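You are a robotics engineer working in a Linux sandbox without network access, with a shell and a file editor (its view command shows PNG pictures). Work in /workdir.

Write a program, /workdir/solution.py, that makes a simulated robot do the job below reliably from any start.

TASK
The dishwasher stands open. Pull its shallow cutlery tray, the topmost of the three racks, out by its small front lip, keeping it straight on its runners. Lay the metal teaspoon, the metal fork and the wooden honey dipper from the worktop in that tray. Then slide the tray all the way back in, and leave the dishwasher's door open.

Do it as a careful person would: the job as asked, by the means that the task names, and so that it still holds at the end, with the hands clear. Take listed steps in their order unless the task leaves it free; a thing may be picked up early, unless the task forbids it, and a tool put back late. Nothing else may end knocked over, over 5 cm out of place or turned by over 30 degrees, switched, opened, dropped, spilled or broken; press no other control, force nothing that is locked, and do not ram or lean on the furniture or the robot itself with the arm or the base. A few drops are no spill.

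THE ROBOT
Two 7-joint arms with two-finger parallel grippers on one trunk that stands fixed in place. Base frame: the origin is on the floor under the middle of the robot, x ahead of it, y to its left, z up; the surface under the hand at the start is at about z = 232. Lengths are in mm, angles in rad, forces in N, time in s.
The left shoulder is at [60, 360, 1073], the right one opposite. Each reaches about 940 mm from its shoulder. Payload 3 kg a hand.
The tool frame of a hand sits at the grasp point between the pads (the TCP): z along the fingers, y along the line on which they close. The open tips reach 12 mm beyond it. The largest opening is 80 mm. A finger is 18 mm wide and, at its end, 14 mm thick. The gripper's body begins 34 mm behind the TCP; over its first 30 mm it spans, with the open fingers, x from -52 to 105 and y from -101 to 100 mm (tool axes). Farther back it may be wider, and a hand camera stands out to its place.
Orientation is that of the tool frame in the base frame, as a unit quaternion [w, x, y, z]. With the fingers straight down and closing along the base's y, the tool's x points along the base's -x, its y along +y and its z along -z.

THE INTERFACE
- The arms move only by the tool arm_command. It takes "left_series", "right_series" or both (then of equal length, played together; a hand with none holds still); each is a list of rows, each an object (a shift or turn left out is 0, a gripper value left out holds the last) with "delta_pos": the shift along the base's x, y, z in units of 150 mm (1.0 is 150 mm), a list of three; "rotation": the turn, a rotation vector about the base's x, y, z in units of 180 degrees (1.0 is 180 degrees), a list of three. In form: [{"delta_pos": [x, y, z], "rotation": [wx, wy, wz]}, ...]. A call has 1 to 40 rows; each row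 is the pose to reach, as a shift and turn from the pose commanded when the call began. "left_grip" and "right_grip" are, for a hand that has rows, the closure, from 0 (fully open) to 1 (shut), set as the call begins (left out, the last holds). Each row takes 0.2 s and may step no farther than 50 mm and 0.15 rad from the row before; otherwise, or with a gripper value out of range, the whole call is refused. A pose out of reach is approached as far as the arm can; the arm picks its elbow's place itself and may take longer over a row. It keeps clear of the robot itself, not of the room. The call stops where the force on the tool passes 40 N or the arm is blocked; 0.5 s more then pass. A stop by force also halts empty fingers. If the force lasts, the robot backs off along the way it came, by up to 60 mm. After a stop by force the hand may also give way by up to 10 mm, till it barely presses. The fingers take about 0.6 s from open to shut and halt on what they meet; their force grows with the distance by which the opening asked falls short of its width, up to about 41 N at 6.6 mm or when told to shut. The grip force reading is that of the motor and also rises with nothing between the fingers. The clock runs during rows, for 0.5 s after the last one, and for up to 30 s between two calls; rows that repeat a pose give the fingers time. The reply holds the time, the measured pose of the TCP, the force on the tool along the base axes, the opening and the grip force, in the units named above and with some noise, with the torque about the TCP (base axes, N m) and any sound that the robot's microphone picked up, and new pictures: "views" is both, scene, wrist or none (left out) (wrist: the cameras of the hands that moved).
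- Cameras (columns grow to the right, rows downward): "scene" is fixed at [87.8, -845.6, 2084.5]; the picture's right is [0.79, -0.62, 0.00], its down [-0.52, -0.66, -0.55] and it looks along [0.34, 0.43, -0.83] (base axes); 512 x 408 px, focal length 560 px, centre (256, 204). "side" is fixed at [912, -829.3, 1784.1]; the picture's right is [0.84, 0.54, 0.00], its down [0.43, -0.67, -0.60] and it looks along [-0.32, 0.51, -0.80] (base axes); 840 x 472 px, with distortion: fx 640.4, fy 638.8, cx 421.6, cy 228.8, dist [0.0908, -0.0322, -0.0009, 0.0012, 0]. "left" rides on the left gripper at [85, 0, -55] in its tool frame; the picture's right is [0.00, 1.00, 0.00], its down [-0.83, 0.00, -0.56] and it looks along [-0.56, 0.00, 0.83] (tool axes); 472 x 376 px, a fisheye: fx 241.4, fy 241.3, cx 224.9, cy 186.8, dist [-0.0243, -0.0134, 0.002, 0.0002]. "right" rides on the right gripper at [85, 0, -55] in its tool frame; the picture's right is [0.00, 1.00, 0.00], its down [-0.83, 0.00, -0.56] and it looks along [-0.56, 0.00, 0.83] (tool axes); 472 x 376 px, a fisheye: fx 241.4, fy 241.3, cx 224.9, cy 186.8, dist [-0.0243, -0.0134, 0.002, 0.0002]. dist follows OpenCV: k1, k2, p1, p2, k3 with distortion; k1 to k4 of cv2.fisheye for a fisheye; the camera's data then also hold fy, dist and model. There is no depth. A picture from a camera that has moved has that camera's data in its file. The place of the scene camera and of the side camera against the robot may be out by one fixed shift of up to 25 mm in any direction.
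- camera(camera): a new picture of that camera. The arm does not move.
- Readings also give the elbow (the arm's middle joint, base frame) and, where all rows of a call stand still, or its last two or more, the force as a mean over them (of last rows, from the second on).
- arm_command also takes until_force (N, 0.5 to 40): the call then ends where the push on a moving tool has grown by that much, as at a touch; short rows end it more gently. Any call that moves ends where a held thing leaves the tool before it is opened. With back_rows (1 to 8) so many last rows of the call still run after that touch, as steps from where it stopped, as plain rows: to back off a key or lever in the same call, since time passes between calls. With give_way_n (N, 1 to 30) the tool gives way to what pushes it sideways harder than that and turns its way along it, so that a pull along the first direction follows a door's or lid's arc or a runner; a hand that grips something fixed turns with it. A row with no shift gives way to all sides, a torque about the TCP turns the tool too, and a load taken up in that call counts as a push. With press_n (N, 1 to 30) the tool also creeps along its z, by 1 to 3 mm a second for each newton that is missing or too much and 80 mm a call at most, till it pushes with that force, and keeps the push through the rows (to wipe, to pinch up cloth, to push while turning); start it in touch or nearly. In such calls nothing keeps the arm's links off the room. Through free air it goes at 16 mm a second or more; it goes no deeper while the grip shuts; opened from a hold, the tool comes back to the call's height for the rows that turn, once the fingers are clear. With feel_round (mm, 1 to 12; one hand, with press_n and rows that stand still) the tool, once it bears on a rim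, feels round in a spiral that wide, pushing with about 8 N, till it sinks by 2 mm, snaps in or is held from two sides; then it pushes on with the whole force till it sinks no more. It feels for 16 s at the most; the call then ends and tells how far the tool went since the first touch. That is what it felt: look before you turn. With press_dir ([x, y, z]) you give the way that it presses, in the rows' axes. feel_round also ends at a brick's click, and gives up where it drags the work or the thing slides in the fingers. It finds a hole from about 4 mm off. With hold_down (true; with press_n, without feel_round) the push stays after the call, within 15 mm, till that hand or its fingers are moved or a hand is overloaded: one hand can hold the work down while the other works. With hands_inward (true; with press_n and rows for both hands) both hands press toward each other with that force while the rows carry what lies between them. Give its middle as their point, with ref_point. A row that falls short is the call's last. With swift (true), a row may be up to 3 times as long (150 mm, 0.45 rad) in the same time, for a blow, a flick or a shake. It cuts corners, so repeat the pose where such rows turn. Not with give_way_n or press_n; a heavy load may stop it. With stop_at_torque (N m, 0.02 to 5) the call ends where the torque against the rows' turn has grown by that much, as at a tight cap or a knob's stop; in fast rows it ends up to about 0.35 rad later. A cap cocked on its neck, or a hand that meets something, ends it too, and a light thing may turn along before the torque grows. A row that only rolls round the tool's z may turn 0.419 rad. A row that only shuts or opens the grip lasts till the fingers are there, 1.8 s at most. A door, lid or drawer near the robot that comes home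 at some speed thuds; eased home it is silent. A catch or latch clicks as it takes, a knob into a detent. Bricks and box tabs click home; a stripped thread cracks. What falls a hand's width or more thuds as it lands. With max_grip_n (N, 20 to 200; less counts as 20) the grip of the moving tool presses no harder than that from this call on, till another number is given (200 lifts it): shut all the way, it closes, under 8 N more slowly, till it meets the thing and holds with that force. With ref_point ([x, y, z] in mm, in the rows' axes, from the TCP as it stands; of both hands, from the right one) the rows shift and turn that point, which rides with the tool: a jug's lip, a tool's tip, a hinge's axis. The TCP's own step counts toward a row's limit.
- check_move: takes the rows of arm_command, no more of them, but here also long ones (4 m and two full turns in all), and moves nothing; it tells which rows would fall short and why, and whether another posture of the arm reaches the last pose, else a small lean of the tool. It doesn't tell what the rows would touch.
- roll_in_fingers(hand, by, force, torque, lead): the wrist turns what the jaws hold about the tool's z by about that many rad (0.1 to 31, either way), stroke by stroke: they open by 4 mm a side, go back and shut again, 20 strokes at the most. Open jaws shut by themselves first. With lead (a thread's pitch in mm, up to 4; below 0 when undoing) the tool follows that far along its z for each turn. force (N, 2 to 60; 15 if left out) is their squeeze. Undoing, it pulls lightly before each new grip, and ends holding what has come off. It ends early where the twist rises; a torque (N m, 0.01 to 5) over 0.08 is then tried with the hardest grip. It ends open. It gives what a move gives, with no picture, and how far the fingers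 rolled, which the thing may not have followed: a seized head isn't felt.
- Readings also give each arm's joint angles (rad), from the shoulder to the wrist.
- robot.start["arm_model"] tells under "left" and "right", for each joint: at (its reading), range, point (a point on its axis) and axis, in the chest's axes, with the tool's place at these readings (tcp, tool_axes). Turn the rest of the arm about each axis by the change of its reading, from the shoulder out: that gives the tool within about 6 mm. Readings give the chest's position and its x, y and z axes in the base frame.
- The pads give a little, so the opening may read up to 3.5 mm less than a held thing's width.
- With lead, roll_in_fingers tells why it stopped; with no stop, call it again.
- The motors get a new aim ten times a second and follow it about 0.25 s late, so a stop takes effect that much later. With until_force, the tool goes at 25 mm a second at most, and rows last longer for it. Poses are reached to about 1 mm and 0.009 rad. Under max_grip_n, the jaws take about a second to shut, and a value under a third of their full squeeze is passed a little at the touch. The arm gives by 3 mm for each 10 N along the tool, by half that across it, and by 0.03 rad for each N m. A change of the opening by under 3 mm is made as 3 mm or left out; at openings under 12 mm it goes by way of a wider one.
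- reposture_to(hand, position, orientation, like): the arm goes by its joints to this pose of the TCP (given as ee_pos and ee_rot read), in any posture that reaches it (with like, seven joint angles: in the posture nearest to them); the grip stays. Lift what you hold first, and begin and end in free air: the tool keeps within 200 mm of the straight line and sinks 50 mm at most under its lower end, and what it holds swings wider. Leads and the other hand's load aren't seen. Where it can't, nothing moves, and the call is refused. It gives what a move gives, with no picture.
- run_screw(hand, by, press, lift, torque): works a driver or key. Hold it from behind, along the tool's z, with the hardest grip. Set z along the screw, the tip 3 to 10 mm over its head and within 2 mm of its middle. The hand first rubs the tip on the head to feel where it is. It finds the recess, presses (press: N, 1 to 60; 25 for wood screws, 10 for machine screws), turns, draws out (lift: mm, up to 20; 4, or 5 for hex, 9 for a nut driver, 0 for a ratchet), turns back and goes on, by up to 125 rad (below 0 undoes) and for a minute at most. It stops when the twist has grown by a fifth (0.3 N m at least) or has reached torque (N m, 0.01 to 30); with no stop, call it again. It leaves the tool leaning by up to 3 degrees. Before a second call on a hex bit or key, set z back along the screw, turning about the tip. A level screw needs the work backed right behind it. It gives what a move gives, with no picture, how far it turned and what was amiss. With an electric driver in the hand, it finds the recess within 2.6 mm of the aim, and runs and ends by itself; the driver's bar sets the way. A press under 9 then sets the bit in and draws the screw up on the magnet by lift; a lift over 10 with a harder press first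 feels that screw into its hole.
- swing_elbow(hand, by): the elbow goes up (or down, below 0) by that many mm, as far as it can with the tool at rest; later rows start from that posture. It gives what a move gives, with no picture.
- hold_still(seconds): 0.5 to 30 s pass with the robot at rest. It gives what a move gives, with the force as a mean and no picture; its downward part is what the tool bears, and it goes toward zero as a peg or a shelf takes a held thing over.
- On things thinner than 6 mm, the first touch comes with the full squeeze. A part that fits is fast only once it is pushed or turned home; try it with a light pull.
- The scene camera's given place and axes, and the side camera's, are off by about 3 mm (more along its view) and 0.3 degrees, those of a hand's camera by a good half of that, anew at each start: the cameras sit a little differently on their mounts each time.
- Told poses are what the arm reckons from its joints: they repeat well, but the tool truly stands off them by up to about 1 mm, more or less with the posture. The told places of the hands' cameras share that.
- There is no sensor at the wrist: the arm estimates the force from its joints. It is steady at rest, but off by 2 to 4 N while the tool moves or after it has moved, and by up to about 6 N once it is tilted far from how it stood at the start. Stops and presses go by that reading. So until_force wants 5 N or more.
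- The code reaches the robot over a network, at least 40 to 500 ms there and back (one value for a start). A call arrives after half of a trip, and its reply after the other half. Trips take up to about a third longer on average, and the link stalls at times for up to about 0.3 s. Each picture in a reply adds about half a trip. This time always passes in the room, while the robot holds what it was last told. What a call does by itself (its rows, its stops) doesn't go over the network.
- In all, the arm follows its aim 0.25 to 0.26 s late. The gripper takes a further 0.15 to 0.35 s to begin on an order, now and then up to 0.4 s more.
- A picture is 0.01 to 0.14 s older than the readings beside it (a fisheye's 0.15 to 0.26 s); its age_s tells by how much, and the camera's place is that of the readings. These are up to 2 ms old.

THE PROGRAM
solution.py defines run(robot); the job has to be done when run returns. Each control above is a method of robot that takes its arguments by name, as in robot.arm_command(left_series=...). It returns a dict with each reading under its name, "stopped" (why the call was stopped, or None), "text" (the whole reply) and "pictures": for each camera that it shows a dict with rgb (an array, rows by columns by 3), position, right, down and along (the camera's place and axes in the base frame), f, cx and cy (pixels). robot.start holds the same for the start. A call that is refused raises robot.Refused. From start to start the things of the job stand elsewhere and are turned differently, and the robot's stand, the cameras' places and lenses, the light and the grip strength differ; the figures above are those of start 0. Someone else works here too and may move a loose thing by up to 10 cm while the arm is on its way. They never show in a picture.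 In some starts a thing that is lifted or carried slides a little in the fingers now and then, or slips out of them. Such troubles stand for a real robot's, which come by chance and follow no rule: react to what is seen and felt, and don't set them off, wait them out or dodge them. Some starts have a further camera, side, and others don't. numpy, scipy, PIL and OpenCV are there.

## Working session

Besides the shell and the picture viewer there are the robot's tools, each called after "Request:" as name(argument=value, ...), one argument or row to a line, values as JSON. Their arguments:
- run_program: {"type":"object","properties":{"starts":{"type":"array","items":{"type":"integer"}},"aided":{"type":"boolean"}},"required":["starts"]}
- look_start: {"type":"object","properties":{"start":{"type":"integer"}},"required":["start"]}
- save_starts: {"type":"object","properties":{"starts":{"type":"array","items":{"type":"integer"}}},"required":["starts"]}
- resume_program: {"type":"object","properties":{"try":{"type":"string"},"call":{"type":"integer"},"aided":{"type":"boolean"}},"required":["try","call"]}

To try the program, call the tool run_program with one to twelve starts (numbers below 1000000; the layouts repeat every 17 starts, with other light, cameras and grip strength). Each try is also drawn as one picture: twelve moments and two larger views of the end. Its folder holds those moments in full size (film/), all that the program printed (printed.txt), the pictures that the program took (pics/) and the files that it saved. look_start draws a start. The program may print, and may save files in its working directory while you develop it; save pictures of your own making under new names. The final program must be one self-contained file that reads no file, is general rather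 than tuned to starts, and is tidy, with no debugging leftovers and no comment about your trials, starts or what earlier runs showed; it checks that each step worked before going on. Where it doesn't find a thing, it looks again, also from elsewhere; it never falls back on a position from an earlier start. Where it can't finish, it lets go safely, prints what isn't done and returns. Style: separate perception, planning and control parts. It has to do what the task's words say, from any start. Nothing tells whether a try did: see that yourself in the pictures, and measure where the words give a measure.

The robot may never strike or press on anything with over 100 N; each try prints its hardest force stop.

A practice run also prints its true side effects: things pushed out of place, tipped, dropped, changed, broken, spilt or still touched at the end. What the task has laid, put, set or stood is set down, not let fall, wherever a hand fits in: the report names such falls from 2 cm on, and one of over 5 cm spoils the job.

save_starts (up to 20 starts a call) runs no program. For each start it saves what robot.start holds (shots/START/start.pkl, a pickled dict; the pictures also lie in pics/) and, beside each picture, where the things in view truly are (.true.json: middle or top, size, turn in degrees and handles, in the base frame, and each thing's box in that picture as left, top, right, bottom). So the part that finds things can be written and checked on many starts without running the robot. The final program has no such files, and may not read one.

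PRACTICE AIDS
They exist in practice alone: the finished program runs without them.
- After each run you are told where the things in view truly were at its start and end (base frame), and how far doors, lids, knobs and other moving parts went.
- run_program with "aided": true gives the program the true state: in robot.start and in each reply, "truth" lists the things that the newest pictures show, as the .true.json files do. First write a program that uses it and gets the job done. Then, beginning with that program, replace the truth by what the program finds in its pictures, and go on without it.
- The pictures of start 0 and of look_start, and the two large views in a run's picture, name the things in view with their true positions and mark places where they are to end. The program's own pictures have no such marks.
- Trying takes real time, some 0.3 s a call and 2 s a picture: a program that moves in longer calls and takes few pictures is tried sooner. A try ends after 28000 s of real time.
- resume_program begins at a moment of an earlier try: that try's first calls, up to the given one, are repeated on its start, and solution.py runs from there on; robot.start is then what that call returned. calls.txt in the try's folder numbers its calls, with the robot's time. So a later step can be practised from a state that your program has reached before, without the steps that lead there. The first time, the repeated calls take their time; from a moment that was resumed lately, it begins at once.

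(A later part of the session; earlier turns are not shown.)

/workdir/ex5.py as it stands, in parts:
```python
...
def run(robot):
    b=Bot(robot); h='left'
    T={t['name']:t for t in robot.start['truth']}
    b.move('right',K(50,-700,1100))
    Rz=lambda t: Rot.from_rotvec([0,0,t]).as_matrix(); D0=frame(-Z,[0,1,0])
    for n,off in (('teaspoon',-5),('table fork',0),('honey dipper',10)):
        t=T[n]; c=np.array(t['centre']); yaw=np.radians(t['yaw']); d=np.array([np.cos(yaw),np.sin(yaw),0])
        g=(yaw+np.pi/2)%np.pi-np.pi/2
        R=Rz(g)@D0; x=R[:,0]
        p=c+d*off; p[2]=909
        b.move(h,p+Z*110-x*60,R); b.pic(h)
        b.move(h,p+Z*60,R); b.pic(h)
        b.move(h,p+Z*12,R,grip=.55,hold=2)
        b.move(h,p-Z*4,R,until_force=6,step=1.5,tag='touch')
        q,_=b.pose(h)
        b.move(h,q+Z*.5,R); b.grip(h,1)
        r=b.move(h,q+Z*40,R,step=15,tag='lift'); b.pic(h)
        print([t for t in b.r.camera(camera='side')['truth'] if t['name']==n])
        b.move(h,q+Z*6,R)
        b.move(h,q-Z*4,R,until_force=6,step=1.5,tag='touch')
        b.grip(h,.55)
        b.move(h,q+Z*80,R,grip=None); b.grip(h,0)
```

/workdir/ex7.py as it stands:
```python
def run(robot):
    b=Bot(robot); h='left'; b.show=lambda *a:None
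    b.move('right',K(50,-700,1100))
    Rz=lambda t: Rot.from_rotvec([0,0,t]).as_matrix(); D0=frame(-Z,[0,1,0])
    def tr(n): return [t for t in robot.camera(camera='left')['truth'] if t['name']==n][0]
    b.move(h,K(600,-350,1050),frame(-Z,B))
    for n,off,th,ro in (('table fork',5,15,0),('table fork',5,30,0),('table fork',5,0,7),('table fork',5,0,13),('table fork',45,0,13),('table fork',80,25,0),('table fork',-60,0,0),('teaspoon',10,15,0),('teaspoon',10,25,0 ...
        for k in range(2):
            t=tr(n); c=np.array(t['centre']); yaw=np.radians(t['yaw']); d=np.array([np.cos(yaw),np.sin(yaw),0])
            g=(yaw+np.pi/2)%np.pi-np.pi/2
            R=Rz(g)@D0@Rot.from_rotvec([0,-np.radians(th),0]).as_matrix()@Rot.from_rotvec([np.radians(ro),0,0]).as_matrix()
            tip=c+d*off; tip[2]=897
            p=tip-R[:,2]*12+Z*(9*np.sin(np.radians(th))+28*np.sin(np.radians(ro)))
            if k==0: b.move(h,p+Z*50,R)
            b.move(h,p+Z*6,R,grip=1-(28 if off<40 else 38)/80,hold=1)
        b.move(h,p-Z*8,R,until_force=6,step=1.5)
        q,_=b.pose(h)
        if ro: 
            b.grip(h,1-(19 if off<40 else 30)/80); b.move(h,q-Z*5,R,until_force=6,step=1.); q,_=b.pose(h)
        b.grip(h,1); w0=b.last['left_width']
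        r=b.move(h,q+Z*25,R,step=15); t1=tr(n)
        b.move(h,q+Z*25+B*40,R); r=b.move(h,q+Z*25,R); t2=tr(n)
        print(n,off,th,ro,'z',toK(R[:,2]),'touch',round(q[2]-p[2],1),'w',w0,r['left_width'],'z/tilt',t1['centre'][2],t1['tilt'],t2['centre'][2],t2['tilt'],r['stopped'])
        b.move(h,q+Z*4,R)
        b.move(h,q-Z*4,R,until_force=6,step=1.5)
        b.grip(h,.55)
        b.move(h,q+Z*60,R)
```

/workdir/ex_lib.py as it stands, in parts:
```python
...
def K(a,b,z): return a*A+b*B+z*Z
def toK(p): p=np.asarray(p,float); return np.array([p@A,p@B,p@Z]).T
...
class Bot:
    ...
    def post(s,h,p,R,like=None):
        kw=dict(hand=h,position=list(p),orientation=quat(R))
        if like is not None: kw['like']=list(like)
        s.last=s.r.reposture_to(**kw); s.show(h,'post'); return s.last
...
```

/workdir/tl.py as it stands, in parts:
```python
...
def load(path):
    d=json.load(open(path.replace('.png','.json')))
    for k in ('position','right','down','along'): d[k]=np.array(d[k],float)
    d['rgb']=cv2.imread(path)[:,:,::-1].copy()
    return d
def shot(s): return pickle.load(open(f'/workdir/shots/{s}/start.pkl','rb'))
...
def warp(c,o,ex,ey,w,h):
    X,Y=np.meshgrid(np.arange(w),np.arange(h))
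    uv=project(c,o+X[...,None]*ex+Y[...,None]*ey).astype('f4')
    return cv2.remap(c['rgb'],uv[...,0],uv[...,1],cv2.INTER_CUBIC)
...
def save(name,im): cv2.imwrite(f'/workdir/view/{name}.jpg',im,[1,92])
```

```bash
cd /workdir; mkdir -p src; cat > src/a_head.py <<'E'
"""Load a teaspoon, a fork and a honey dipper into the cutlery tray of an open dishwasher.

The right hand draws the tray out by its lip, lays the things in it and slides it home. The left
hand surveys the worktop and passes on whatever lies beyond the right hand's reach.
Lengths are in mm, angles in rad, forces in N.
"""
from dataclasses import dataclass, replace

import cv2
import numpy as np
from scipy import fft, ndimage, optimize
from scipy.spatial.transform import Rotation

# ================================================================================== geometry

UP = np.array([0.0, 0.0, 1.0])
HAND_DOWN = np.diag([-1.0, 1.0, -1.0])
FINGER_REACH = 12.0         # of the tips beyond the TCP
FULL_OPENING = 80.0


def turn(axis, angle):
    return Rotation.from_rotvec(np.asarray(axis, float) * angle).as_matrix()


def heading(yaw):
    return np.array([np.cos(yaw), np.sin(yaw), 0.0])


def wrap(angle):
    return (angle + np.pi) % (2 * np.pi) - np.pi


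def unit(vector):
    return vector / np.linalg.norm(vector)


@dataclass(frozen=True)
class Frame:
    """An upright frame: an origin and a turn about the vertical."""
    origin: np.ndarray
    yaw: float

    @property
    def axes(self):
        return turn(UP, self.yaw)

    def to_base(self, points):
        return np.asarray(points, float) @ self.axes.T + self.origin

    def to_local(self, points):
        return (np.asarray(points, float) - self.origin) @ self.axes

    def at(self, x, y, z=0.0):
        return self.to_base([x, y, z])

    def moved(self, x=0.0, y=0.0, z=0.0, yaw=0.0):
        return Frame(self.at(x, y, z), self.yaw + yaw)


@dataclass(frozen=True)
class Grid:
    """Square cells in the level plane of a frame; rows run along its x, columns along its y."""
    frame: Frame
    xs: tuple
    ys: tuple
    cell: float

    @property
    def shape(self):
        return int((self.xs[1] - self.xs[0]) / self.cell), int((self.ys[1] - self.ys[0]) / self.cell)

    def point(self, row, column):
        x, y = self.xs[0] + row * self.cell, self.ys[0] + column * self.cell
        return self.frame.to_base(np.stack([x, y, np.zeros_like(x, float)], -1))

    def points(self):
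        return self.point(*np.indices(self.shape))

    def index(self, points):
        return (self.frame.to_local(points)[..., :2] - [self.xs[0], self.ys[0]]) / self.cell

    def read(self, values, points, order=1):
        """The values at these points, 0 off the grid."""
        return ndimage.map_coordinates(values, np.moveaxis(self.index(points), -1, 0), order=order)


# ==================================================================================== models

def outline(*strokes, spacing=3.0):
    """Points along polylines of (x, y, z), and the direction of the normal left of each."""
    points, normals = [], []
    for stroke in strokes:
        for start, end in zip(np.array(stroke[:-1], float), np.array(stroke[1:], float)):
            count = max(1, round(np.linalg.norm(end - start) / spacing))
            points += [start + (end - start) * (k + 0.5) / count for k in range(count)]
            normals += [np.arctan2(end[1] - start[1], end[0] - start[0]) + np.pi / 2] * count
    return np.array(points), np.array(normals)


def both_sides(*strokes):
    return [*strokes, *([(x, -y, z) for x, y, z in stroke] for stroke in strokes)]


@dataclass(frozen=True)
class Kind:
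    """A piece of cutlery lying flat: x from its middle to its head, z over what it lies on."""
    name: str
    length: float
    handle: tuple           # outline
    head: tuple             # outline
    height: float           # at which most of the outline lies
    grips: tuple            # (x, width) where it can be pinched, best first
    wooden: bool = False


_BOWL = [(49 - 21 * np.cos(t), 14 * np.sin(t), 7) for t in np.linspace(0.35, np.pi, 12)]
KINDS = (
    Kind("teaspoon", 140,
         outline(*both_sides([(-70, 0, 2), (-70, 7.3, 2), (17, 3.3, 2), (28, 5, 2)])),
         outline(*both_sides(_BOWL)), 3,
         ((5, 13), (-10, 13), (-25, 13), (-40, 13), (-55, 14))),
    Kind("fork", 190,
         outline(*both_sides([(-95, 0, 2), (-95, 7.5, 2), (27, 3, 2)])),
         outline(*both_sides([(27, 3, 2), (36, 5.5, 2), (48, 12.3, 2), (72, 12, 3), (95, 11.5, 7)],
                             [(58, 3.5, 2), (72, 3.5, 3), (95, 3.5, 7)])), 3,
         ((0, 13), (15, 13), (-20, 13), (-40, 13), (-60, 13), (-80, 14), (65, 25), (84, 25))),
    Kind("honey dipper", 140,
         outline(*both_sides([(-70, 0, 12), (-70, 3, 12), (-62, 4, 12), (25, 3.4, 12)])),
         outline(*both_sides([(25, 3.4, 12), (36, 8, 12), (42, 10.5, 12), (50, 12, 12),
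                              (60, 10.5, 12), (69, 6, 12), (71, 0, 12)])), 12,
         ((10, 8), (-5, 8), (-20, 8), (-35, 8), (-52, 8)), wooden=True),
)

# The dishwasher's frame: its origin is the middle of the upper edge of its opening, x points
# into the machine and y to the left. Its top has a light metal rim round a dark lid.
OPENING_HEIGHT = 790.0      # of a standard machine; the search for the edge begins there
WORKTOP_HEIGHT = 900.0      # likewise
RIM = outline([(32, -265, 15), (32, 265, 15)], [(235, -276, 12), (45, -276, 12)],
              [(45, 276, 12), (235, 276, 12)], [(0, 265, 0), (0, -265, 0)], spacing=8.0)
RIM_TOP, LID_TOP = 19.0, 3.5
MACHINE_HALF_WIDTH = 298.0
LIP = np.array([39.3, 0.0, -35.0])      # middle of the bar, with the tray shut
LIP_THICKNESS = 12.0
TRAY_FRONT, TRAY_DEPTH, TRAY_HALF_WIDTH = 28.0, 430.0, 248.0    # the front lies behind the lip
TRAY_FLOOR = -54.5
TRAY_TRAVEL = 420.0


E
cat > src/b_see.py <<'E'
# ================================================================================ perception

class View:
    """A picture with its camera. A hand's own body and fingers are masked out of it."""

    def __init__(self, picture, tool=None, opening=FULL_OPENING):
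        self.position = np.array(picture["position"], float)
        self.axes = np.column_stack([picture["right"], picture["down"], picture["along"]])
        self.focal = np.array([picture["f"], picture.get("fy", picture["f"])], np.float32)
        self.centre = np.array([picture["cx"], picture["cy"]], np.float32)
        self.dist = [float(k) for k in picture.get("dist", np.zeros(5))]
        self.fisheye = picture.get("model") == "fisheye"
        self.colour = np.log(picture["rgb"].astype(np.float32) + 16)
        self.usable = self._usable(tool, opening)

    def _usable(self, tool, opening):
        height, width = self.colour.shape[:2]
        mask = np.zeros((height, width), np.uint8)
        mask[2:-2, 2:-2] = 1
        if self.fisheye:
            rows, columns = np.indices(mask.shape)
            mask[np.hypot(columns - width / 2, rows - height / 2) > 0.51 * width] = 0
        if tool is not None:
            def pixels(points):
                return self.project(np.array(points) @ tool.axes.T + tool.position).astype(np.int32)
            for side in (-1, 1):
                finger = [(x, side * (opening / 2 + y), z) for x in (-12, 12) for y, z in
                          ((-2, 14), (16, 14), (29, -18), (29, -34), (-2, -34))]
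                cv2.fillConvexPoly(mask, cv2.convexHull(pixels(finger)), 0)
            body = pixels([(22, y, -33) for y in np.linspace(-110, 110, 23)])
            body = body[np.argsort(body[:, 0])]
            cv2.fillPoly(mask, [np.vstack([body, [[width, 2 * height], [0, 2 * height]]])], 0)
        return mask

    def project(self, points):
        local = ((points - self.position) @ self.axes).astype(np.float32)
        flat, depth = local[..., :2], local[..., 2]
        radius = np.hypot(flat[..., 0], flat[..., 1]) + 1e-6
        if self.fisheye:
            angle = np.minimum(np.arctan2(radius, depth), 1.5)
            k1, k2, k3, k4 = self.dist
            t = angle ** 2
            scale = angle * (1 + t * (k1 + t * (k2 + t * (k3 + t * k4)))) / radius
        else:
            depth = np.maximum(depth, 1.0)
            t = np.minimum((radius / depth) ** 2, 1.0)
            scale = (1 + t * (self.dist[0] + t * self.dist[1])) / depth
        return self.centre + self.focal * flat * scale[..., None]

    def sample(self, points, image=None):
        """The picture's log colours at a 2-D array of points, and where they are to be had."""
        pixels = self.project(points)
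        values = cv2.remap(self.colour if image is None else image, pixels, None, cv2.INTER_LINEAR,
                           borderMode=cv2.BORDER_REPLICATE)
        return values, cv2.remap(self.usable, pixels, None, cv2.INTER_NEAREST) > 0

    def cast(self, points, level):
        """Where the lines of sight through these points meet a level plane."""
        rays = points - self.position
        return self.position + rays * ((level - self.position[2]) / rays[..., 2:])


def gradient(image, sigma):
    """The image's slope per cell as complex numbers: rows real, columns imaginary."""
    smooth = cv2.GaussianBlur(image, (0, 0), sigma)
    return (cv2.Sobel(smooth, cv2.CV_32F, 0, 1) + 1j * cv2.Sobel(smooth, cv2.CV_32F, 1, 0)) / 8


def ridges(field, floor, span):
    """Scales an edge field so that the crest of any clear edge is near 1, whatever its contrast."""
    strongest = cv2.GaussianBlur(cv2.dilate(np.abs(field), np.ones((span, span))), (0, 0), 1)
    return field / (strongest + floor)


def best_placements(field, grid, model, yaws, harmonic, count):
    """The best (score, Frame) for an outline on an edge field, found by correlation.

    The field's phase is the edge's direction times the harmonic: 1 tells light from dark, 2 not.
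    """
    points, normals = model
    shape = [fft.next_fast_len(n) for n in field.shape]
    spectrum = fft.fft2(field.astype(np.complex64), shape)
    best, best_yaw = np.full(shape, -np.inf, np.float32), np.zeros(shape, np.float32)
    for yaw in yaws:
        cells = np.rint(points @ turn(UP, yaw).T / grid.cell).astype(int)
        stencil = np.zeros(shape, np.complex64)
        np.add.at(stencil, (cells[:, 0] % shape[0], cells[:, 1] % shape[1]),
                  np.exp(1j * harmonic * (normals + yaw)) / len(points))
        score = fft.ifft2(spectrum * np.conj(fft.fft2(stencil))).real
        best_yaw[score > best] = yaw
        best = np.maximum(best, score)
    peaks = np.argwhere(best == ndimage.maximum_filter(best, 11))
    peaks = peaks[np.argsort(-best[tuple(peaks.T)])[:count]]
    return [(best[r, c], Frame(grid.point(r, c), grid.frame.yaw + best_yaw[r, c])) for r, c in peaks]


def climb(score, steps):
    """Maximises score(x) from x = 0; the steps give the scale of each parameter."""
    steps = np.array(steps)
    simplex = np.vstack([np.zeros(len(steps)), np.eye(len(steps))])
    result = optimize.minimize(lambda x: -score(x * steps), simplex[0], method="Nelder-Mead",
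                               options=dict(initial_simplex=simplex, xatol=0.05, fatol=1e-3))
    return result.x * steps, -result.fun


# ---- the dishwasher

def spot_dishwasher(view):
    """A rough (score, Frame) of the dishwasher from one view of its top."""
    grid = Grid(Frame(UP * (OPENING_HEIGHT + 10), 0.0), (0, 1500), (-1300, 700), 5.0)
    colour, seen = view.sample(grid.points())
    field = ridges(gradient(colour.mean(-1), 1.2), 0.03, 7) * seen
    score, frame = best_placements(field, grid, RIM, np.radians(np.arange(-90, 90, 1.5)), 1, 1)[0]
    return score, frame.moved(z=-10)


def fit_dishwasher(views, frame):
    """Refines the dishwasher's Frame on views from in front of it. Returns (score, Frame)."""
    points, normals = RIM
    dark_side = np.where(points[:, 2:] == 0, -UP, -np.array([heading(n) for n in normals]) * -1)
    greys = [cv2.GaussianBlur(view.colour.mean(-1), (0, 0), 0.8) for view in views]

    def contrast(candidate, span):
        pairs = candidate.to_base([points - dark_side * span, points + dark_side * span])
        total = count = 0
        for view, grey in zip(views, greys):
            values, seen = view.sample(pairs, grey)
            seen = seen.all(0) & ((points[:, 2] == 0) | (view.position[2] > frame.origin[2] + 80))
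            total += np.tanh((values[0] - values[1])[seen] / 0.5).sum()
            count += seen.sum()
        return total / max(count, len(points) / 2)

    for span in (12, 6, 3, 2):
        shift, score = climb(lambda x: contrast(frame.moved(*x), span),
                             span * np.array([0.5, 0.5, 0.5, 0.002]))
        frame = frame.moved(*shift)
    return score, frame


# ---- cutlery

@dataclass(frozen=True)
class Sighting:
    kind: Kind
    frame: Frame
    score: float

    def spine(self):
        x = np.linspace(-0.5, 0.5, 21) * self.kind.length
        return self.frame.to_base(np.column_stack([x, 0 * x, 0 * x]))

    def gap_to(self, points):
        return np.linalg.norm(self.spine()[:, None, :2] - points[:, :2], axis=-1).min(1)


class Overhead:
    """A view redrawn as if from straight above a level surface, with its edges."""

    def __init__(self, view, grid):
        self.view, self.grid = view, grid
        self.colour, seen = view.sample(grid.points())
        self.seen = cv2.erode(seen.astype(np.float32), np.ones((5, 5)))
        tensor = (gradient(self.colour, 1.0) ** 2).mean(-1)
        self.edges = ridges(tensor, 0.02 ** 2, 7) * self.seen
        self.warmth = cv2.GaussianBlur(self.colour[..., 0] - self.colour[..., 2], (0, 0), 1.5)

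    def read(self, values, points):
        return self.grid.read(values, self.view.cast(points, self.grid.frame.origin[2]))

    def support(self, frame, model):
        """How well edges bear out the outline, summed over its points, and how many are in view."""
        points, normals = frame.to_base(model[0]), model[1] + frame.yaw - self.grid.frame.yaw
        edges = self.read(self.edges, points) * np.exp(-2j * normals)
        return edges.real.sum(), self.read(self.seen, points).sum()


def outline_score(overheads, frame, model):
    """The mean support of an outline; what no view shows counts against it."""
    total, count = np.sum([overhead.support(frame, model) for overhead in overheads], 0)
    return total / max(count, 0.6 * len(model[0]))


def woodiness(overheads, kind, frame):
    """How much more orange the thing is than what lies to both sides of it."""
    x = np.linspace(-0.4, 0.4, 15) * kind.length
    lines = frame.to_base([[(u, y, kind.height) for u in x] for y in (0, -22, 22)])
    excess = []
    for overhead in overheads:
        warmth, seen = overhead.read(overhead.warmth, lines), overhead.read(overhead.seen, lines)
        excess += list((warmth[0] - warmth[1:].max(0))[seen.min(0) > 0.9])
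    return np.median(excess) if excess else 0.0


def fit_thing(overheads, kind, frame):
    """The Sighting of a kind near a first guess."""
    whole = tuple(np.concatenate(pair) for pair in zip(kind.handle, kind.head))
    shift, _ = climb(lambda x: outline_score(overheads, frame.moved(x[0], x[1], 0, x[2]), whole),
                     (4.0, 1.0, 0.015))
    frame = frame.moved(shift[0], shift[1], 0, shift[2])
    handle, head = (outline_score(overheads, frame, part) for part in (kind.handle, kind.head))
    end = -kind.length / 2
    beyond = outline(*both_sides([(end - 30, 5, kind.height), (end - 6, 5, kind.height)]))
    overrun = max(0.0, outline_score(overheads, frame, beyond))
    wood = np.clip(woodiness(overheads, kind, frame) / 0.2, 0, 1)
    material = 0.4 + 0.6 * (wood if kind.wooden else 1 - wood)
    return Sighting(kind, frame, np.sqrt(max(handle, 0) * max(head, 0)) * material - 0.3 * overrun)


def candidates(overheads, kind, yaws, count):
    """Likely Sightings of a kind anywhere on the overheads' grid."""
    grid = replace(overheads[0].grid, cell=2.0)
    points = grid.points() + UP * kind.height
    edges = seen = 0
    for overhead in overheads:
        edges = edges + overhead.read(ndimage.gaussian_filter(overhead.edges, 0.8), points)
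        seen = seen + overhead.read(overhead.seen, points)
    whole = tuple(np.concatenate(pair) for pair in zip(kind.handle, kind.head))
    placements = best_placements(edges / np.maximum(seen, 1), grid, whole, yaws, 2, count)
    return [fit_thing(overheads, kind, frame) for _, frame in placements]


E
cat > t1.py <<'E'
import sys,time; from tl import *
from types import SimpleNamespace as NS
exec(open('src/a_head.py').read()+open('src/b_see.py').read())
np.set_printoptions(precision=2,suppress=True,linewidth=170)
HB={0:-798,1:-848,2:-798,3:-798,4:-798,5:-798,6:-747,7:-798,8:-747,9:-747,10:-747,11:-798,12:-798,13:-798,14:-798,15:-848,16:-747}
def mk(p,w=80):
    if p.get('model')!='fisheye': return View(p)
    s,c=np.sin(np.radians(34.2)),np.cos(np.radians(34.2))
    Rc=np.array([[0,1,0],[-c,0,-s],[-s,0,c]]).T
    R=np.column_stack([p['right'],p['down'],p['along']])@Rc.T
    return View(p,NS(axes=R,position=p['position']-R@[85,0,-55]),w)
if __name__=='__main__':
  for s in range(17):
    d=shot(s); out=f"{s} f {d['pictures']['right']['f']} {d['pictures']['right']['position']-d['right_ee_pos']}"
    for c in ('right','scene','side','left'):
        t=time.time(); sc,f=spot_dishwasher(mk(d['pictures'][c])); k=toK(f.origin)
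        out+=f' | {c} {sc:.2f} {k[0]-240:.0f} {k[1]-HB[s]:.0f} {np.degrees(f.yaw)-45:.1f}'
    print(out,round(time.time()-t,1))
E
python3 t1.py
```

```text
0 f 241.4 [-84.    0.   54.4] | right 0.56 -7 -1 -1.5 | scene 0.52 -3 -5 0.0 | side 0.58 -14 13 0.0 | left 0.41 248 -22 0.0 0.2
1 f 241.4 [-85.3   0.4  54.6] | right 0.40 -14 304 -90.0 | scene 0.40 0 332 -88.5 | side 0.61 11 10 0.0 | left 0.46 -14 296 -90.0 0.2
2 f 241.4 [-84.7  -0.5  54.7] | right 0.46 -7 -1 0.0 | scene 0.57 4 24 0.0 | side 0.49 7 20 0.0 | left 0.37 230 3 0.0 0.2
3 f 241.4 [-84.7  -0.9  54.4] | right 0.51 0 6 -1.5 | scene 0.63 0 20 0.0 | side 0.45 205 -234 0.0 | left 0.36 248 63 0.0 0.2
4 f 241.4 [-85.1   0.6  54.7] | right 0.58 -3 -5 0.0 | scene 0.68 11 10 0.0 | side 0.63 15 -1 0.0 | left 0.38 -17 299 -90.0 0.2
5 f 241.4 [-85.2   0.5  54.1] | right 0.34 0 -1 -1.5 | scene 0.45 18 299 -93.0 | side 0.55 15 6 0.0 | left 0.41 329 611 0.0 0.2
6 f 241.4 [-84.5  -0.4  54.5] | right 0.46 0 -3 0.0 | scene 0.54 -10 15 0.0 | side 0.39 283 811 0.0 | left 0.42 251 128 0.0 0.2
7 f 241.4 [-85.9  -0.3  54.7] | right 0.43 -3 -5 0.0 | scene 0.68 18 17 0.0 | side 0.76 18 10 0.0 | left 0.48 244 130 0.0 0.2
8 f 241.4 [-85.    0.5  54.3] | right 0.48 -3 1 0.0 | scene 0.38 4 15 0.0 | side 0.49 18 15 0.0 | left 0.38 248 89 0.0 0.2
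9 f 241.4 [-84.5   0.8  54.6] | right 0.56 0 -3 0.0 | scene 0.52 -3 -13 -1.5 | side 0.65 -3 1 0.0 | left 0.38 251 149 0.0 0.2
10 f 241.4 [-84.8   0.9  54.6] | right 0.49 0 -3 -1.5 | scene 0.60 4 15 0.0 | side 0.75 4 -6 0.0 | left 0.40 248 68 0.0 0.2
11 f 241.4 [-85.6  -0.2  54.2] | right 0.60 -3 -5 0.0 | scene 0.45 15 20 0.0 | side 0.44 53 24 0.0 | left 0.38 -28 296 -90.0 0.2
12 f 241.4 [-85.9  -0.2  54.5] | right 0.50 -3 -54 0.0 | scene 0.59 18 -40 0.0 | side 0.64 22 -22 0.0 | left 0.38 -35 -58 0.0 0.2
13 f 241.4 [-84.7  -0.8  54.3] | right 0.42 -3 3 -1.5 | scene 0.57 4 31 0.0 | side 0.40 -14 6 0.0 | left 0.38 -31 -12 0.0 0.2
14 f 241.4 [-84.1   0.3  54.8] | right 0.38 0 -1 -1.5 | scene 0.62 -3 17 -1.5 | side 0.73 -10 10 0.0 | left 0.42 244 144 0.0 0.2
15 f 241.4 [-85.5  -0.8  54.5] | right 0.59 0 -8 0.0 | scene 0.45 -7 -1 0.0 | side 0.63 7 21 0.0 | left 0.42 255 551 0.0 0.2
16 f 241.4 [-84.2   0.   54.6] | right 0.61 0 -3 -1.5 | scene 0.45 4 -6 0.0 | side 0.54 -3 15 0.0 | left 0.39 244 149 0.0 0.2
```

```bash
cd /workdir; python3 - <<'E'
import re
s=open('src/b_see.py').read()
a=s.index('def spot_dishwasher'); b=s.index('def fit_dishwasher')
s=s[:a]+'''def spot_dishwasher(views):
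    """Rough Frames for the dishwasher from views of its top, the best borne out first."""
    grid = Grid(Frame(UP * (OPENING_HEIGHT + 10), 0.0), (0, 1500), (-1300, 700), 5.0)
    found = []
    for view in views:
        colour, seen = view.sample(grid.points())
        field = ridges(gradient(colour.mean(-1), 1.2), 0.03, 7) * seen
        found.append(best_placements(field, grid, LID, np.radians(np.arange(-90, 135, 1.5)), 1, 4))

    def votes(frame):
        return sum(max((score for score, other in placements if abs(other.yaw - frame.yaw) < 0.1
                        and np.linalg.norm(other.origin - frame.origin) < 60), default=0)
                   for placements in found)
    frames = [frame for placements in found for score, frame in placements if score > 0.25]
    return [frame.moved(z=-10) for frame in sorted(frames, key=votes, reverse=True)]


'''+s[b:]
s=s.replace("-np.array([heading(n) for n in normals]) * -1)","-np.array([heading(n) for n in normals]))")
open('src/b_see.py','w').write(s)
s=open('src/a_head.py').read()
a=s.index('RIM = outline'); b=s.index('RIM_TOP')
s=s[:a]+'''_RIM = ([(32, -265, 15), (32, 265, 15)], [(235, -276, 12), (45, -276, 12)],
        [(45, 276, 12), (235, 276, 12)], [(0, 265, 0), (0, -265, 0)])
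RIM = outline(*_RIM, spacing=8.0)       # light on the side of the normals
LID = outline(*_RIM, [(260, 265, 10), (260, -265, 10)], spacing=8.0)    # up to the worktop
'''+s[b:]
open('src/a_head.py','w').write(s)
s=open('t1.py').read()
s=s.replace('12:-798','12:-848'); s=s[:s.index("if __name__")]
open('t1.py','w').write(s)
E
cat > t2.py <<'E'
from t1 import *
def e(f,s): k=toK(f.origin); return f'{k[0]-240:.1f} {k[1]-HB[s%17]:.1f} {k[2]-790:.1f} {np.degrees(f.yaw)-45:.2f}'
for s in range(17):
    d=shot(s); V={c:mk(d['pictures'][c]) for c in d['pictures']}
    print(s,' | '.join(e(spot_dishwasher([V[c] for c in cs])[0],s) for cs in (['right'],['right','scene'],['right','scene','side'])))
for s in (17,18,23,24,32):
    v=mk(load(sorted(glob.glob(f'runs/008_start{s}/pics/*_right.png'))[1]))
    f=spot_dishwasher([v])[0]; sc,g=fit_dishwasher([v],f); print(s,e(f,s),'|',round(sc,2),e(g,s))
fs=sorted(glob.glob('runs/003_start2/pics/*_right.png'))
for idx in ([0,2],[0,3],[1,2],[1,3],[0,1,3]):
    vs=[mk(load(fs[i])) for i in idx]
    sc,g=fit_dishwasher(vs,Frame(K(247,-790,785),np.radians(44))); print(idx,round(sc,2),e(g,2))
E
python3 t2.py
```

```text
0 -3.1 -4.6 0.0 0.00 | -3.1 -4.6 0.0 0.00 | -3.1 -4.6 0.0 0.00
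1 0.4 -0.5 0.0 0.00 | 0.4 -0.5 0.0 0.00 | 0.4 -0.5 0.0 0.00
2 -6.7 -1.0 0.0 0.00 | -6.7 -1.0 0.0 0.00 | -6.7 -1.0 0.0 0.00
3 7.5 6.0 0.0 -1.50 | 7.5 6.0 0.0 -1.50 | 7.5 6.0 0.0 -1.50
4 0.4 -1.0 0.0 0.00 | 0.4 -1.0 0.0 0.00 | 0.4 -1.0 0.0 0.00
5 7.5 -1.0 0.0 0.00 | 7.5 -1.0 0.0 0.00 | 7.5 -1.0 0.0 0.00
6 7.5 -2.5 0.0 0.00 | 7.5 -2.5 0.0 0.00 | 7.5 -2.5 0.0 0.00
7 4.0 -4.6 0.0 0.00 | 4.0 -4.6 0.0 0.00 | 4.0 -4.6 0.0 0.00
8 4.0 1.0 0.0 0.00 | 4.0 1.0 0.0 0.00 | 4.0 1.0 0.0 0.00
9 0.4 -2.5 0.0 0.00 | 0.4 -2.5 0.0 0.00 | 0.4 -2.5 0.0 0.00
10 11.0 -6.1 0.0 1.50 | 11.0 -6.1 0.0 1.50 | 11.0 -6.1 0.0 1.50
11 0.4 -1.0 0.0 -1.50 | 4.0 94.4 0.0 0.00 | 60.5 87.4 0.0 0.00
12 7.5 -7.6 0.0 1.50 | 7.5 -7.6 0.0 1.50 | 7.5 -7.6 0.0 1.50
13 0.4 -1.0 0.0 0.00 | 0.4 -1.0 0.0 0.00 | 0.4 -1.0 0.0 0.00
14 4.0 -4.6 0.0 0.00 | 4.0 -4.6 0.0 0.00 | 4.0 -4.6 0.0 0.00
15 4.0 -4.1 0.0 0.00 | 4.0 -4.1 0.0 0.00 | 4.0 -4.1 0.0 0.00
16 4.0 -6.1 0.0 0.00 | 4.0 -6.1 0.0 0.00 | 4.0 -6.1 0.0 0.00
17 4.0 9.6 0.0 -1.50 | 0.58 1.1 2.2 5.2 -0.72
18 0.4 -0.5 0.0 -1.50 | 0.55 -0.9 -0.6 1.1 -0.25
23 4.0 8.1 0.0 -1.50 | 0.56 -1.0 -1.1 6.5 -0.54
24 4.0 2.5 0.0 -1.50 | 0.54 0.9 0.5 2.6 -0.64
32 4.0 -4.1 0.0 -1.50 | 0.54 -3.3 0.8 8.8 0.23
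[0, 2] 0.48 -7.2 -1.2 -1.2 -0.39
[0, 3] 0.47 -6.3 -1.8 -2.9 -0.32
[1, 2] 0.61 -1.8 4.3 -0.3 -0.63
[1, 3] 0.6 -0.2 -2.2 -1.2 -0.51
[0, 1, 3] 0.44 -4.2 -2.4 -0.9 0.15
```

```bash
cd /workdir; cat > t3.py <<'E'
from t1 import *
ims=[]
for s in (17,18,23,24,32):
    f=sorted(glob.glob(f'runs/008_start{s}/pics/*_right.png'))[1]
    hb=HB[s%17]
    im=gam(warp(load(f),K(240,hb+320,880),-B*.45,-Z*.7,1420,190),.6)[:,:,::-1].copy()
    y=int(90/.7)
    for x in range(0,1420,60): cv2.circle(im,(x,y),1,(0,255,0),-1)
    ims.append(im)
fs=sorted(glob.glob('runs/003_start2/pics/*_right.png'))
for f in (fs[1],fs[2],fs[3]):
    im=gam(warp(load(f),K(240,-798+320,820),-B*.45,-Z*.5,1420,100),.6)[:,:,::-1].copy()
    for x in range(0,1420,60): cv2.circle(im,(x,60),1,(0,255,0),-1)
    ims.append(im)
save('a',grid(ims,1))
E
python3 t3.py
```

```text
(no output)
```

View /workdir/view/a.jpg

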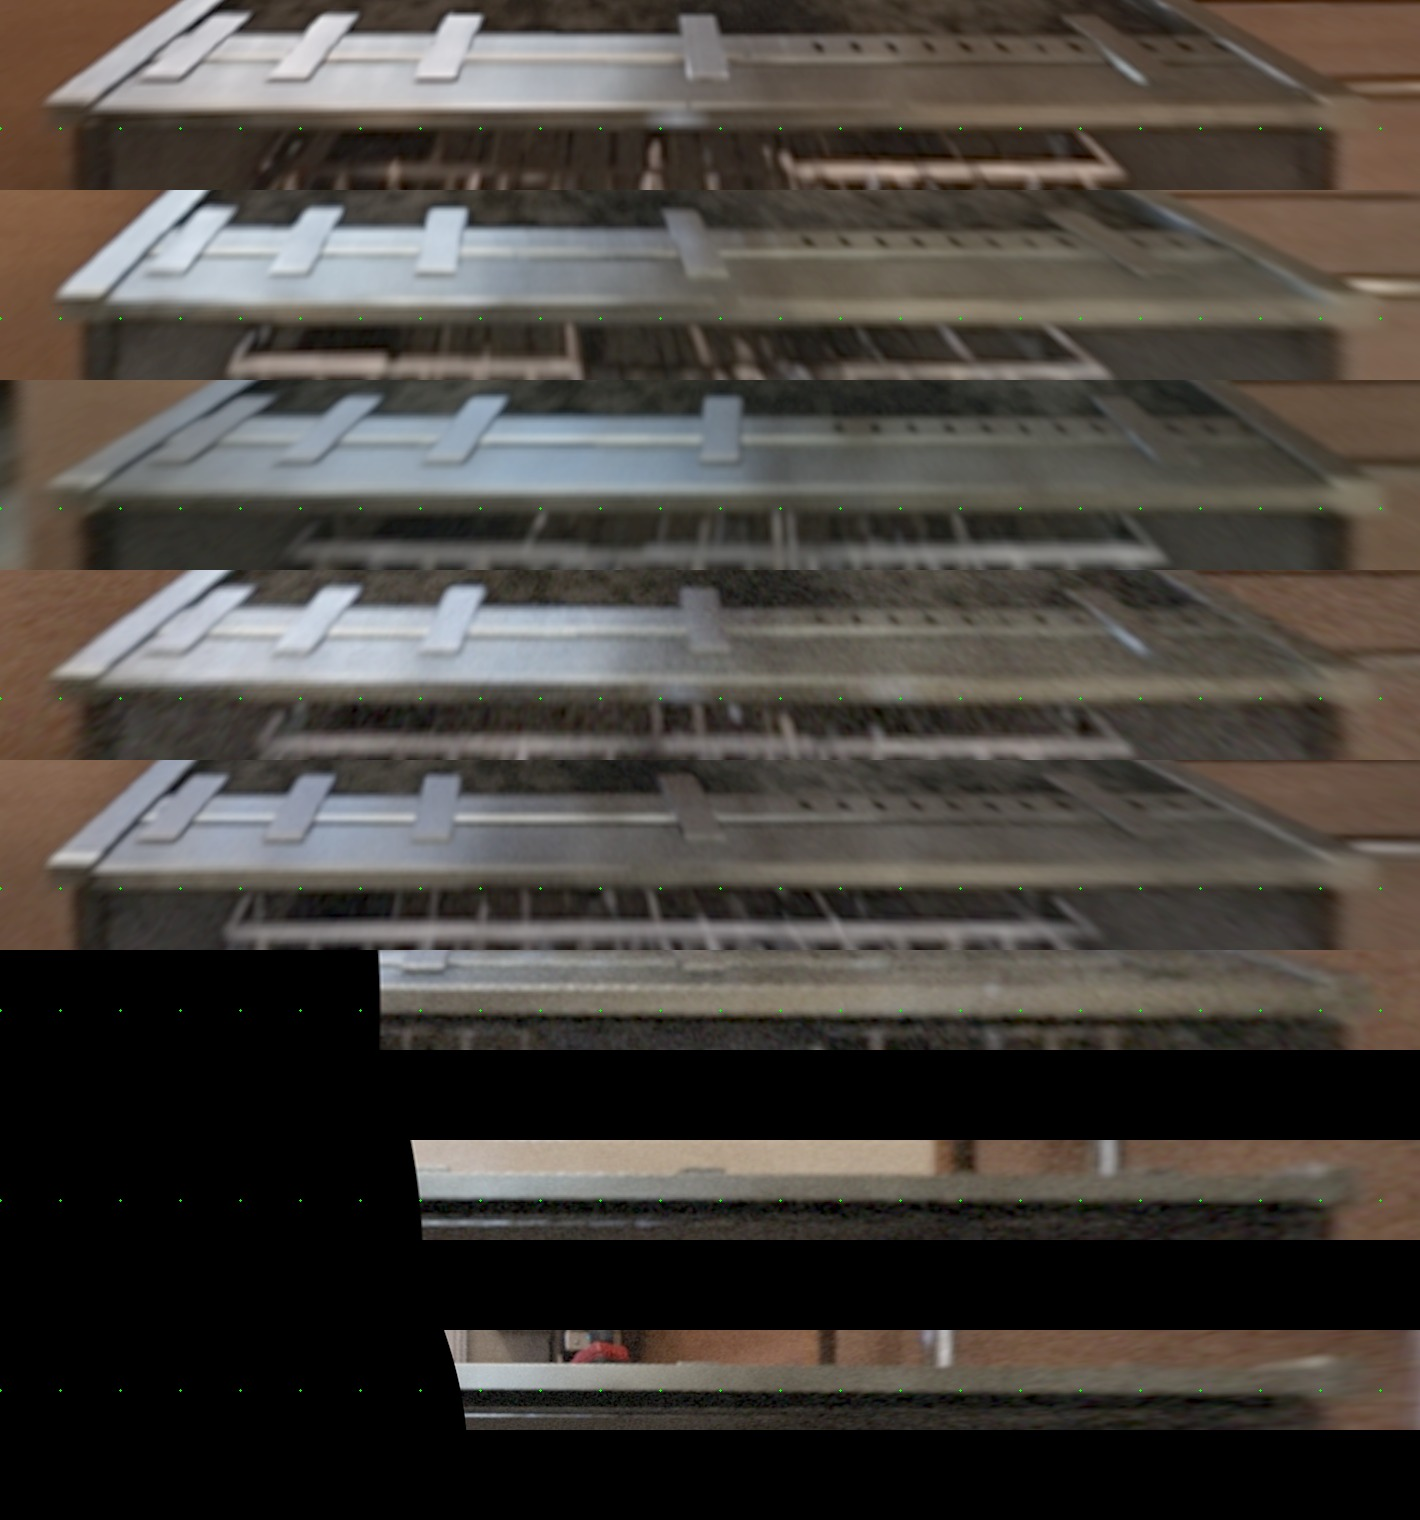

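```bash
cd /workdir; ls; ls src runs shots | head -80; cat src/a_head.py
```

```text
ex1.py
ex2.py
ex3.py
ex4.py
ex5.py
ex6.py
ex7.py
ex_lib.py
kin.py
mont.py
pics
runs
shots
solution.py
src
start0
t1.py
t2.py
t3.py
tl.py
view
runs:
002_start1
003_start2
004_start2
005_start2
006_start2
007_start13
008_start17
008_start18
008_start23
008_start24
008_start32
009_start8

shots:
0
1
10
11
12
13
14
15
16
2
3
4
5
6
7
8
9

src:
a_head.py
b_see.py
"""Load a teaspoon, a fork and a honey dipper into the cutlery tray of an open dishwasher.

The right hand draws the tray out by its lip, lays the things in it and slides it home. The left
hand surveys the worktop and passes on whatever lies beyond the right hand's reach.
Lengths are in mm, angles in rad, forces in N.
"""
from dataclasses import dataclass, replace

import cv2
import numpy as np
from scipy import fft, ndimage, optimize
from scipy.spatial.transform import Rotation

# ================================================================================== geometry

UP = np.array([0.0, 0.0, 1.0])
HAND_DOWN = np.diag([-1.0, 1.0, -1.0])
FINGER_REACH = 12.0         # of the tips beyond the TCP
FULL_OPENING = 80.0


def turn(axis, angle):
    return Rotation.from_rotvec(np.asarray(axis, float) * angle).as_matrix()


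def heading(yaw):
    return np.array([np.cos(yaw), np.sin(yaw), 0.0])


def wrap(angle):
    return (angle + np.pi) % (2 * np.pi) - np.pi


def unit(vector):
    return vector / np.linalg.norm(vector)


@dataclass(frozen=True)
class Frame:
    """An upright frame: an origin and a turn about the vertical."""
    origin: np.ndarray
    yaw: float

    @property
    def axes(self):
        return turn(UP, self.yaw)

    def to_base(self, points):
        return np.asarray(points, float) @ self.axes.T + self.origin

    def to_local(self, points):
        return (np.asarray(points, float) - self.origin) @ self.axes

    def at(self, x, y, z=0.0):
        return self.to_base([x, y, z])

    def moved(self, x=0.0, y=0.0, z=0.0, yaw=0.0):
        return Frame(self.at(x, y, z), self.yaw + yaw)


@dataclass(frozen=True)
class Grid:
    """Square cells in the level plane of a frame; rows run along its x, columns along its y."""
    frame: Frame
    xs: tuple
    ys: tuple
    cell: float

    @property
    def shape(self):
        return int((self.xs[1] - self.xs[0]) / self.cell), int((self.ys[1] - self.ys[0]) / self.cell)

    def point(self, row, column):
        x, y = self.xs[0] + row * self.cell, self.ys[0] + column * self.cell
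        return self.frame.to_base(np.stack([x, y, np.zeros_like(x, float)], -1))

    def points(self):
        return self.point(*np.indices(self.shape))

    def index(self, points):
        return (self.frame.to_local(points)[..., :2] - [self.xs[0], self.ys[0]]) / self.cell

    def read(self, values, points, order=1):
        """The values at these points, 0 off the grid."""
        return ndimage.map_coordinates(values, np.moveaxis(self.index(points), -1, 0), order=order)


# ==================================================================================== models

def outline(*strokes, spacing=3.0):
    """Points along polylines of (x, y, z), and the direction of the normal left of each."""
    points, normals = [], []
    for stroke in strokes:
        for start, end in zip(np.array(stroke[:-1], float), np.array(stroke[1:], float)):
            count = max(1, round(np.linalg.norm(end - start) / spacing))
            points += [start + (end - start) * (k + 0.5) / count for k in range(count)]
            normals += [np.arctan2(end[1] - start[1], end[0] - start[0]) + np.pi / 2] * count
    return np.array(points), np.array(normals)


def both_sides(*strokes):
    return [*strokes, *([(x, -y, z) for x, y, z in stroke] for stroke in strokes)]


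@dataclass(frozen=True)
class Kind:
    """A piece of cutlery lying flat: x from its middle to its head, z over what it lies on."""
    name: str
    length: float
    handle: tuple           # outline
    head: tuple             # outline
    height: float           # at which most of the outline lies
    grips: tuple            # (x, width) where it can be pinched, best first
    wooden: bool = False


_BOWL = [(49 - 21 * np.cos(t), 14 * np.sin(t), 7) for t in np.linspace(0.35, np.pi, 12)]
KINDS = (
    Kind("teaspoon", 140,
         outline(*both_sides([(-70, 0, 2), (-70, 7.3, 2), (17, 3.3, 2), (28, 5, 2)])),
         outline(*both_sides(_BOWL)), 3,
         ((5, 13), (-10, 13), (-25, 13), (-40, 13), (-55, 14))),
    Kind("fork", 190,
         outline(*both_sides([(-95, 0, 2), (-95, 7.5, 2), (27, 3, 2)])),
         outline(*both_sides([(27, 3, 2), (36, 5.5, 2), (48, 12.3, 2), (72, 12, 3), (95, 11.5, 7)],
                             [(58, 3.5, 2), (72, 3.5, 3), (95, 3.5, 7)])), 3,
         ((0, 13), (15, 13), (-20, 13), (-40, 13), (-60, 13), (-80, 14), (65, 25), (84, 25))),
    Kind("honey dipper", 140,
         outline(*both_sides([(-70, 0, 12), (-70, 3, 12), (-62, 4, 12), (25, 3.4, 12)])),
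         outline(*both_sides([(25, 3.4, 12), (36, 8, 12), (42, 10.5, 12), (50, 12, 12),
                              (60, 10.5, 12), (69, 6, 12), (71, 0, 12)])), 12,
         ((10, 8), (-5, 8), (-20, 8), (-35, 8), (-52, 8)), wooden=True),
)

# The dishwasher's frame: its origin is the middle of the upper edge of its opening, x points
# into the machine and y to the left. Its top has a light metal rim round a dark lid.
OPENING_HEIGHT = 790.0      # of a standard machine; the search for the edge begins there
WORKTOP_HEIGHT = 900.0      # likewise
_RIM = ([(32, -265, 15), (32, 265, 15)], [(235, -276, 12), (45, -276, 12)],
        [(45, 276, 12), (235, 276, 12)], [(0, 265, 0), (0, -265, 0)])
RIM = outline(*_RIM, spacing=8.0)       # light on the side of the normals
LID = outline(*_RIM, [(260, 265, 10), (260, -265, 10)], spacing=8.0)    # up to the worktop
RIM_TOP, LID_TOP = 19.0, 3.5
MACHINE_HALF_WIDTH = 298.0
LIP = np.array([39.3, 0.0, -35.0])      # middle of the bar, with the tray shut
LIP_THICKNESS = 12.0
TRAY_FRONT, TRAY_DEPTH, TRAY_HALF_WIDTH = 28.0, 430.0, 248.0    # the front lies behind the lip
TRAY_FLOOR = -54.5
TRAY_TRAVEL = 420.0
```

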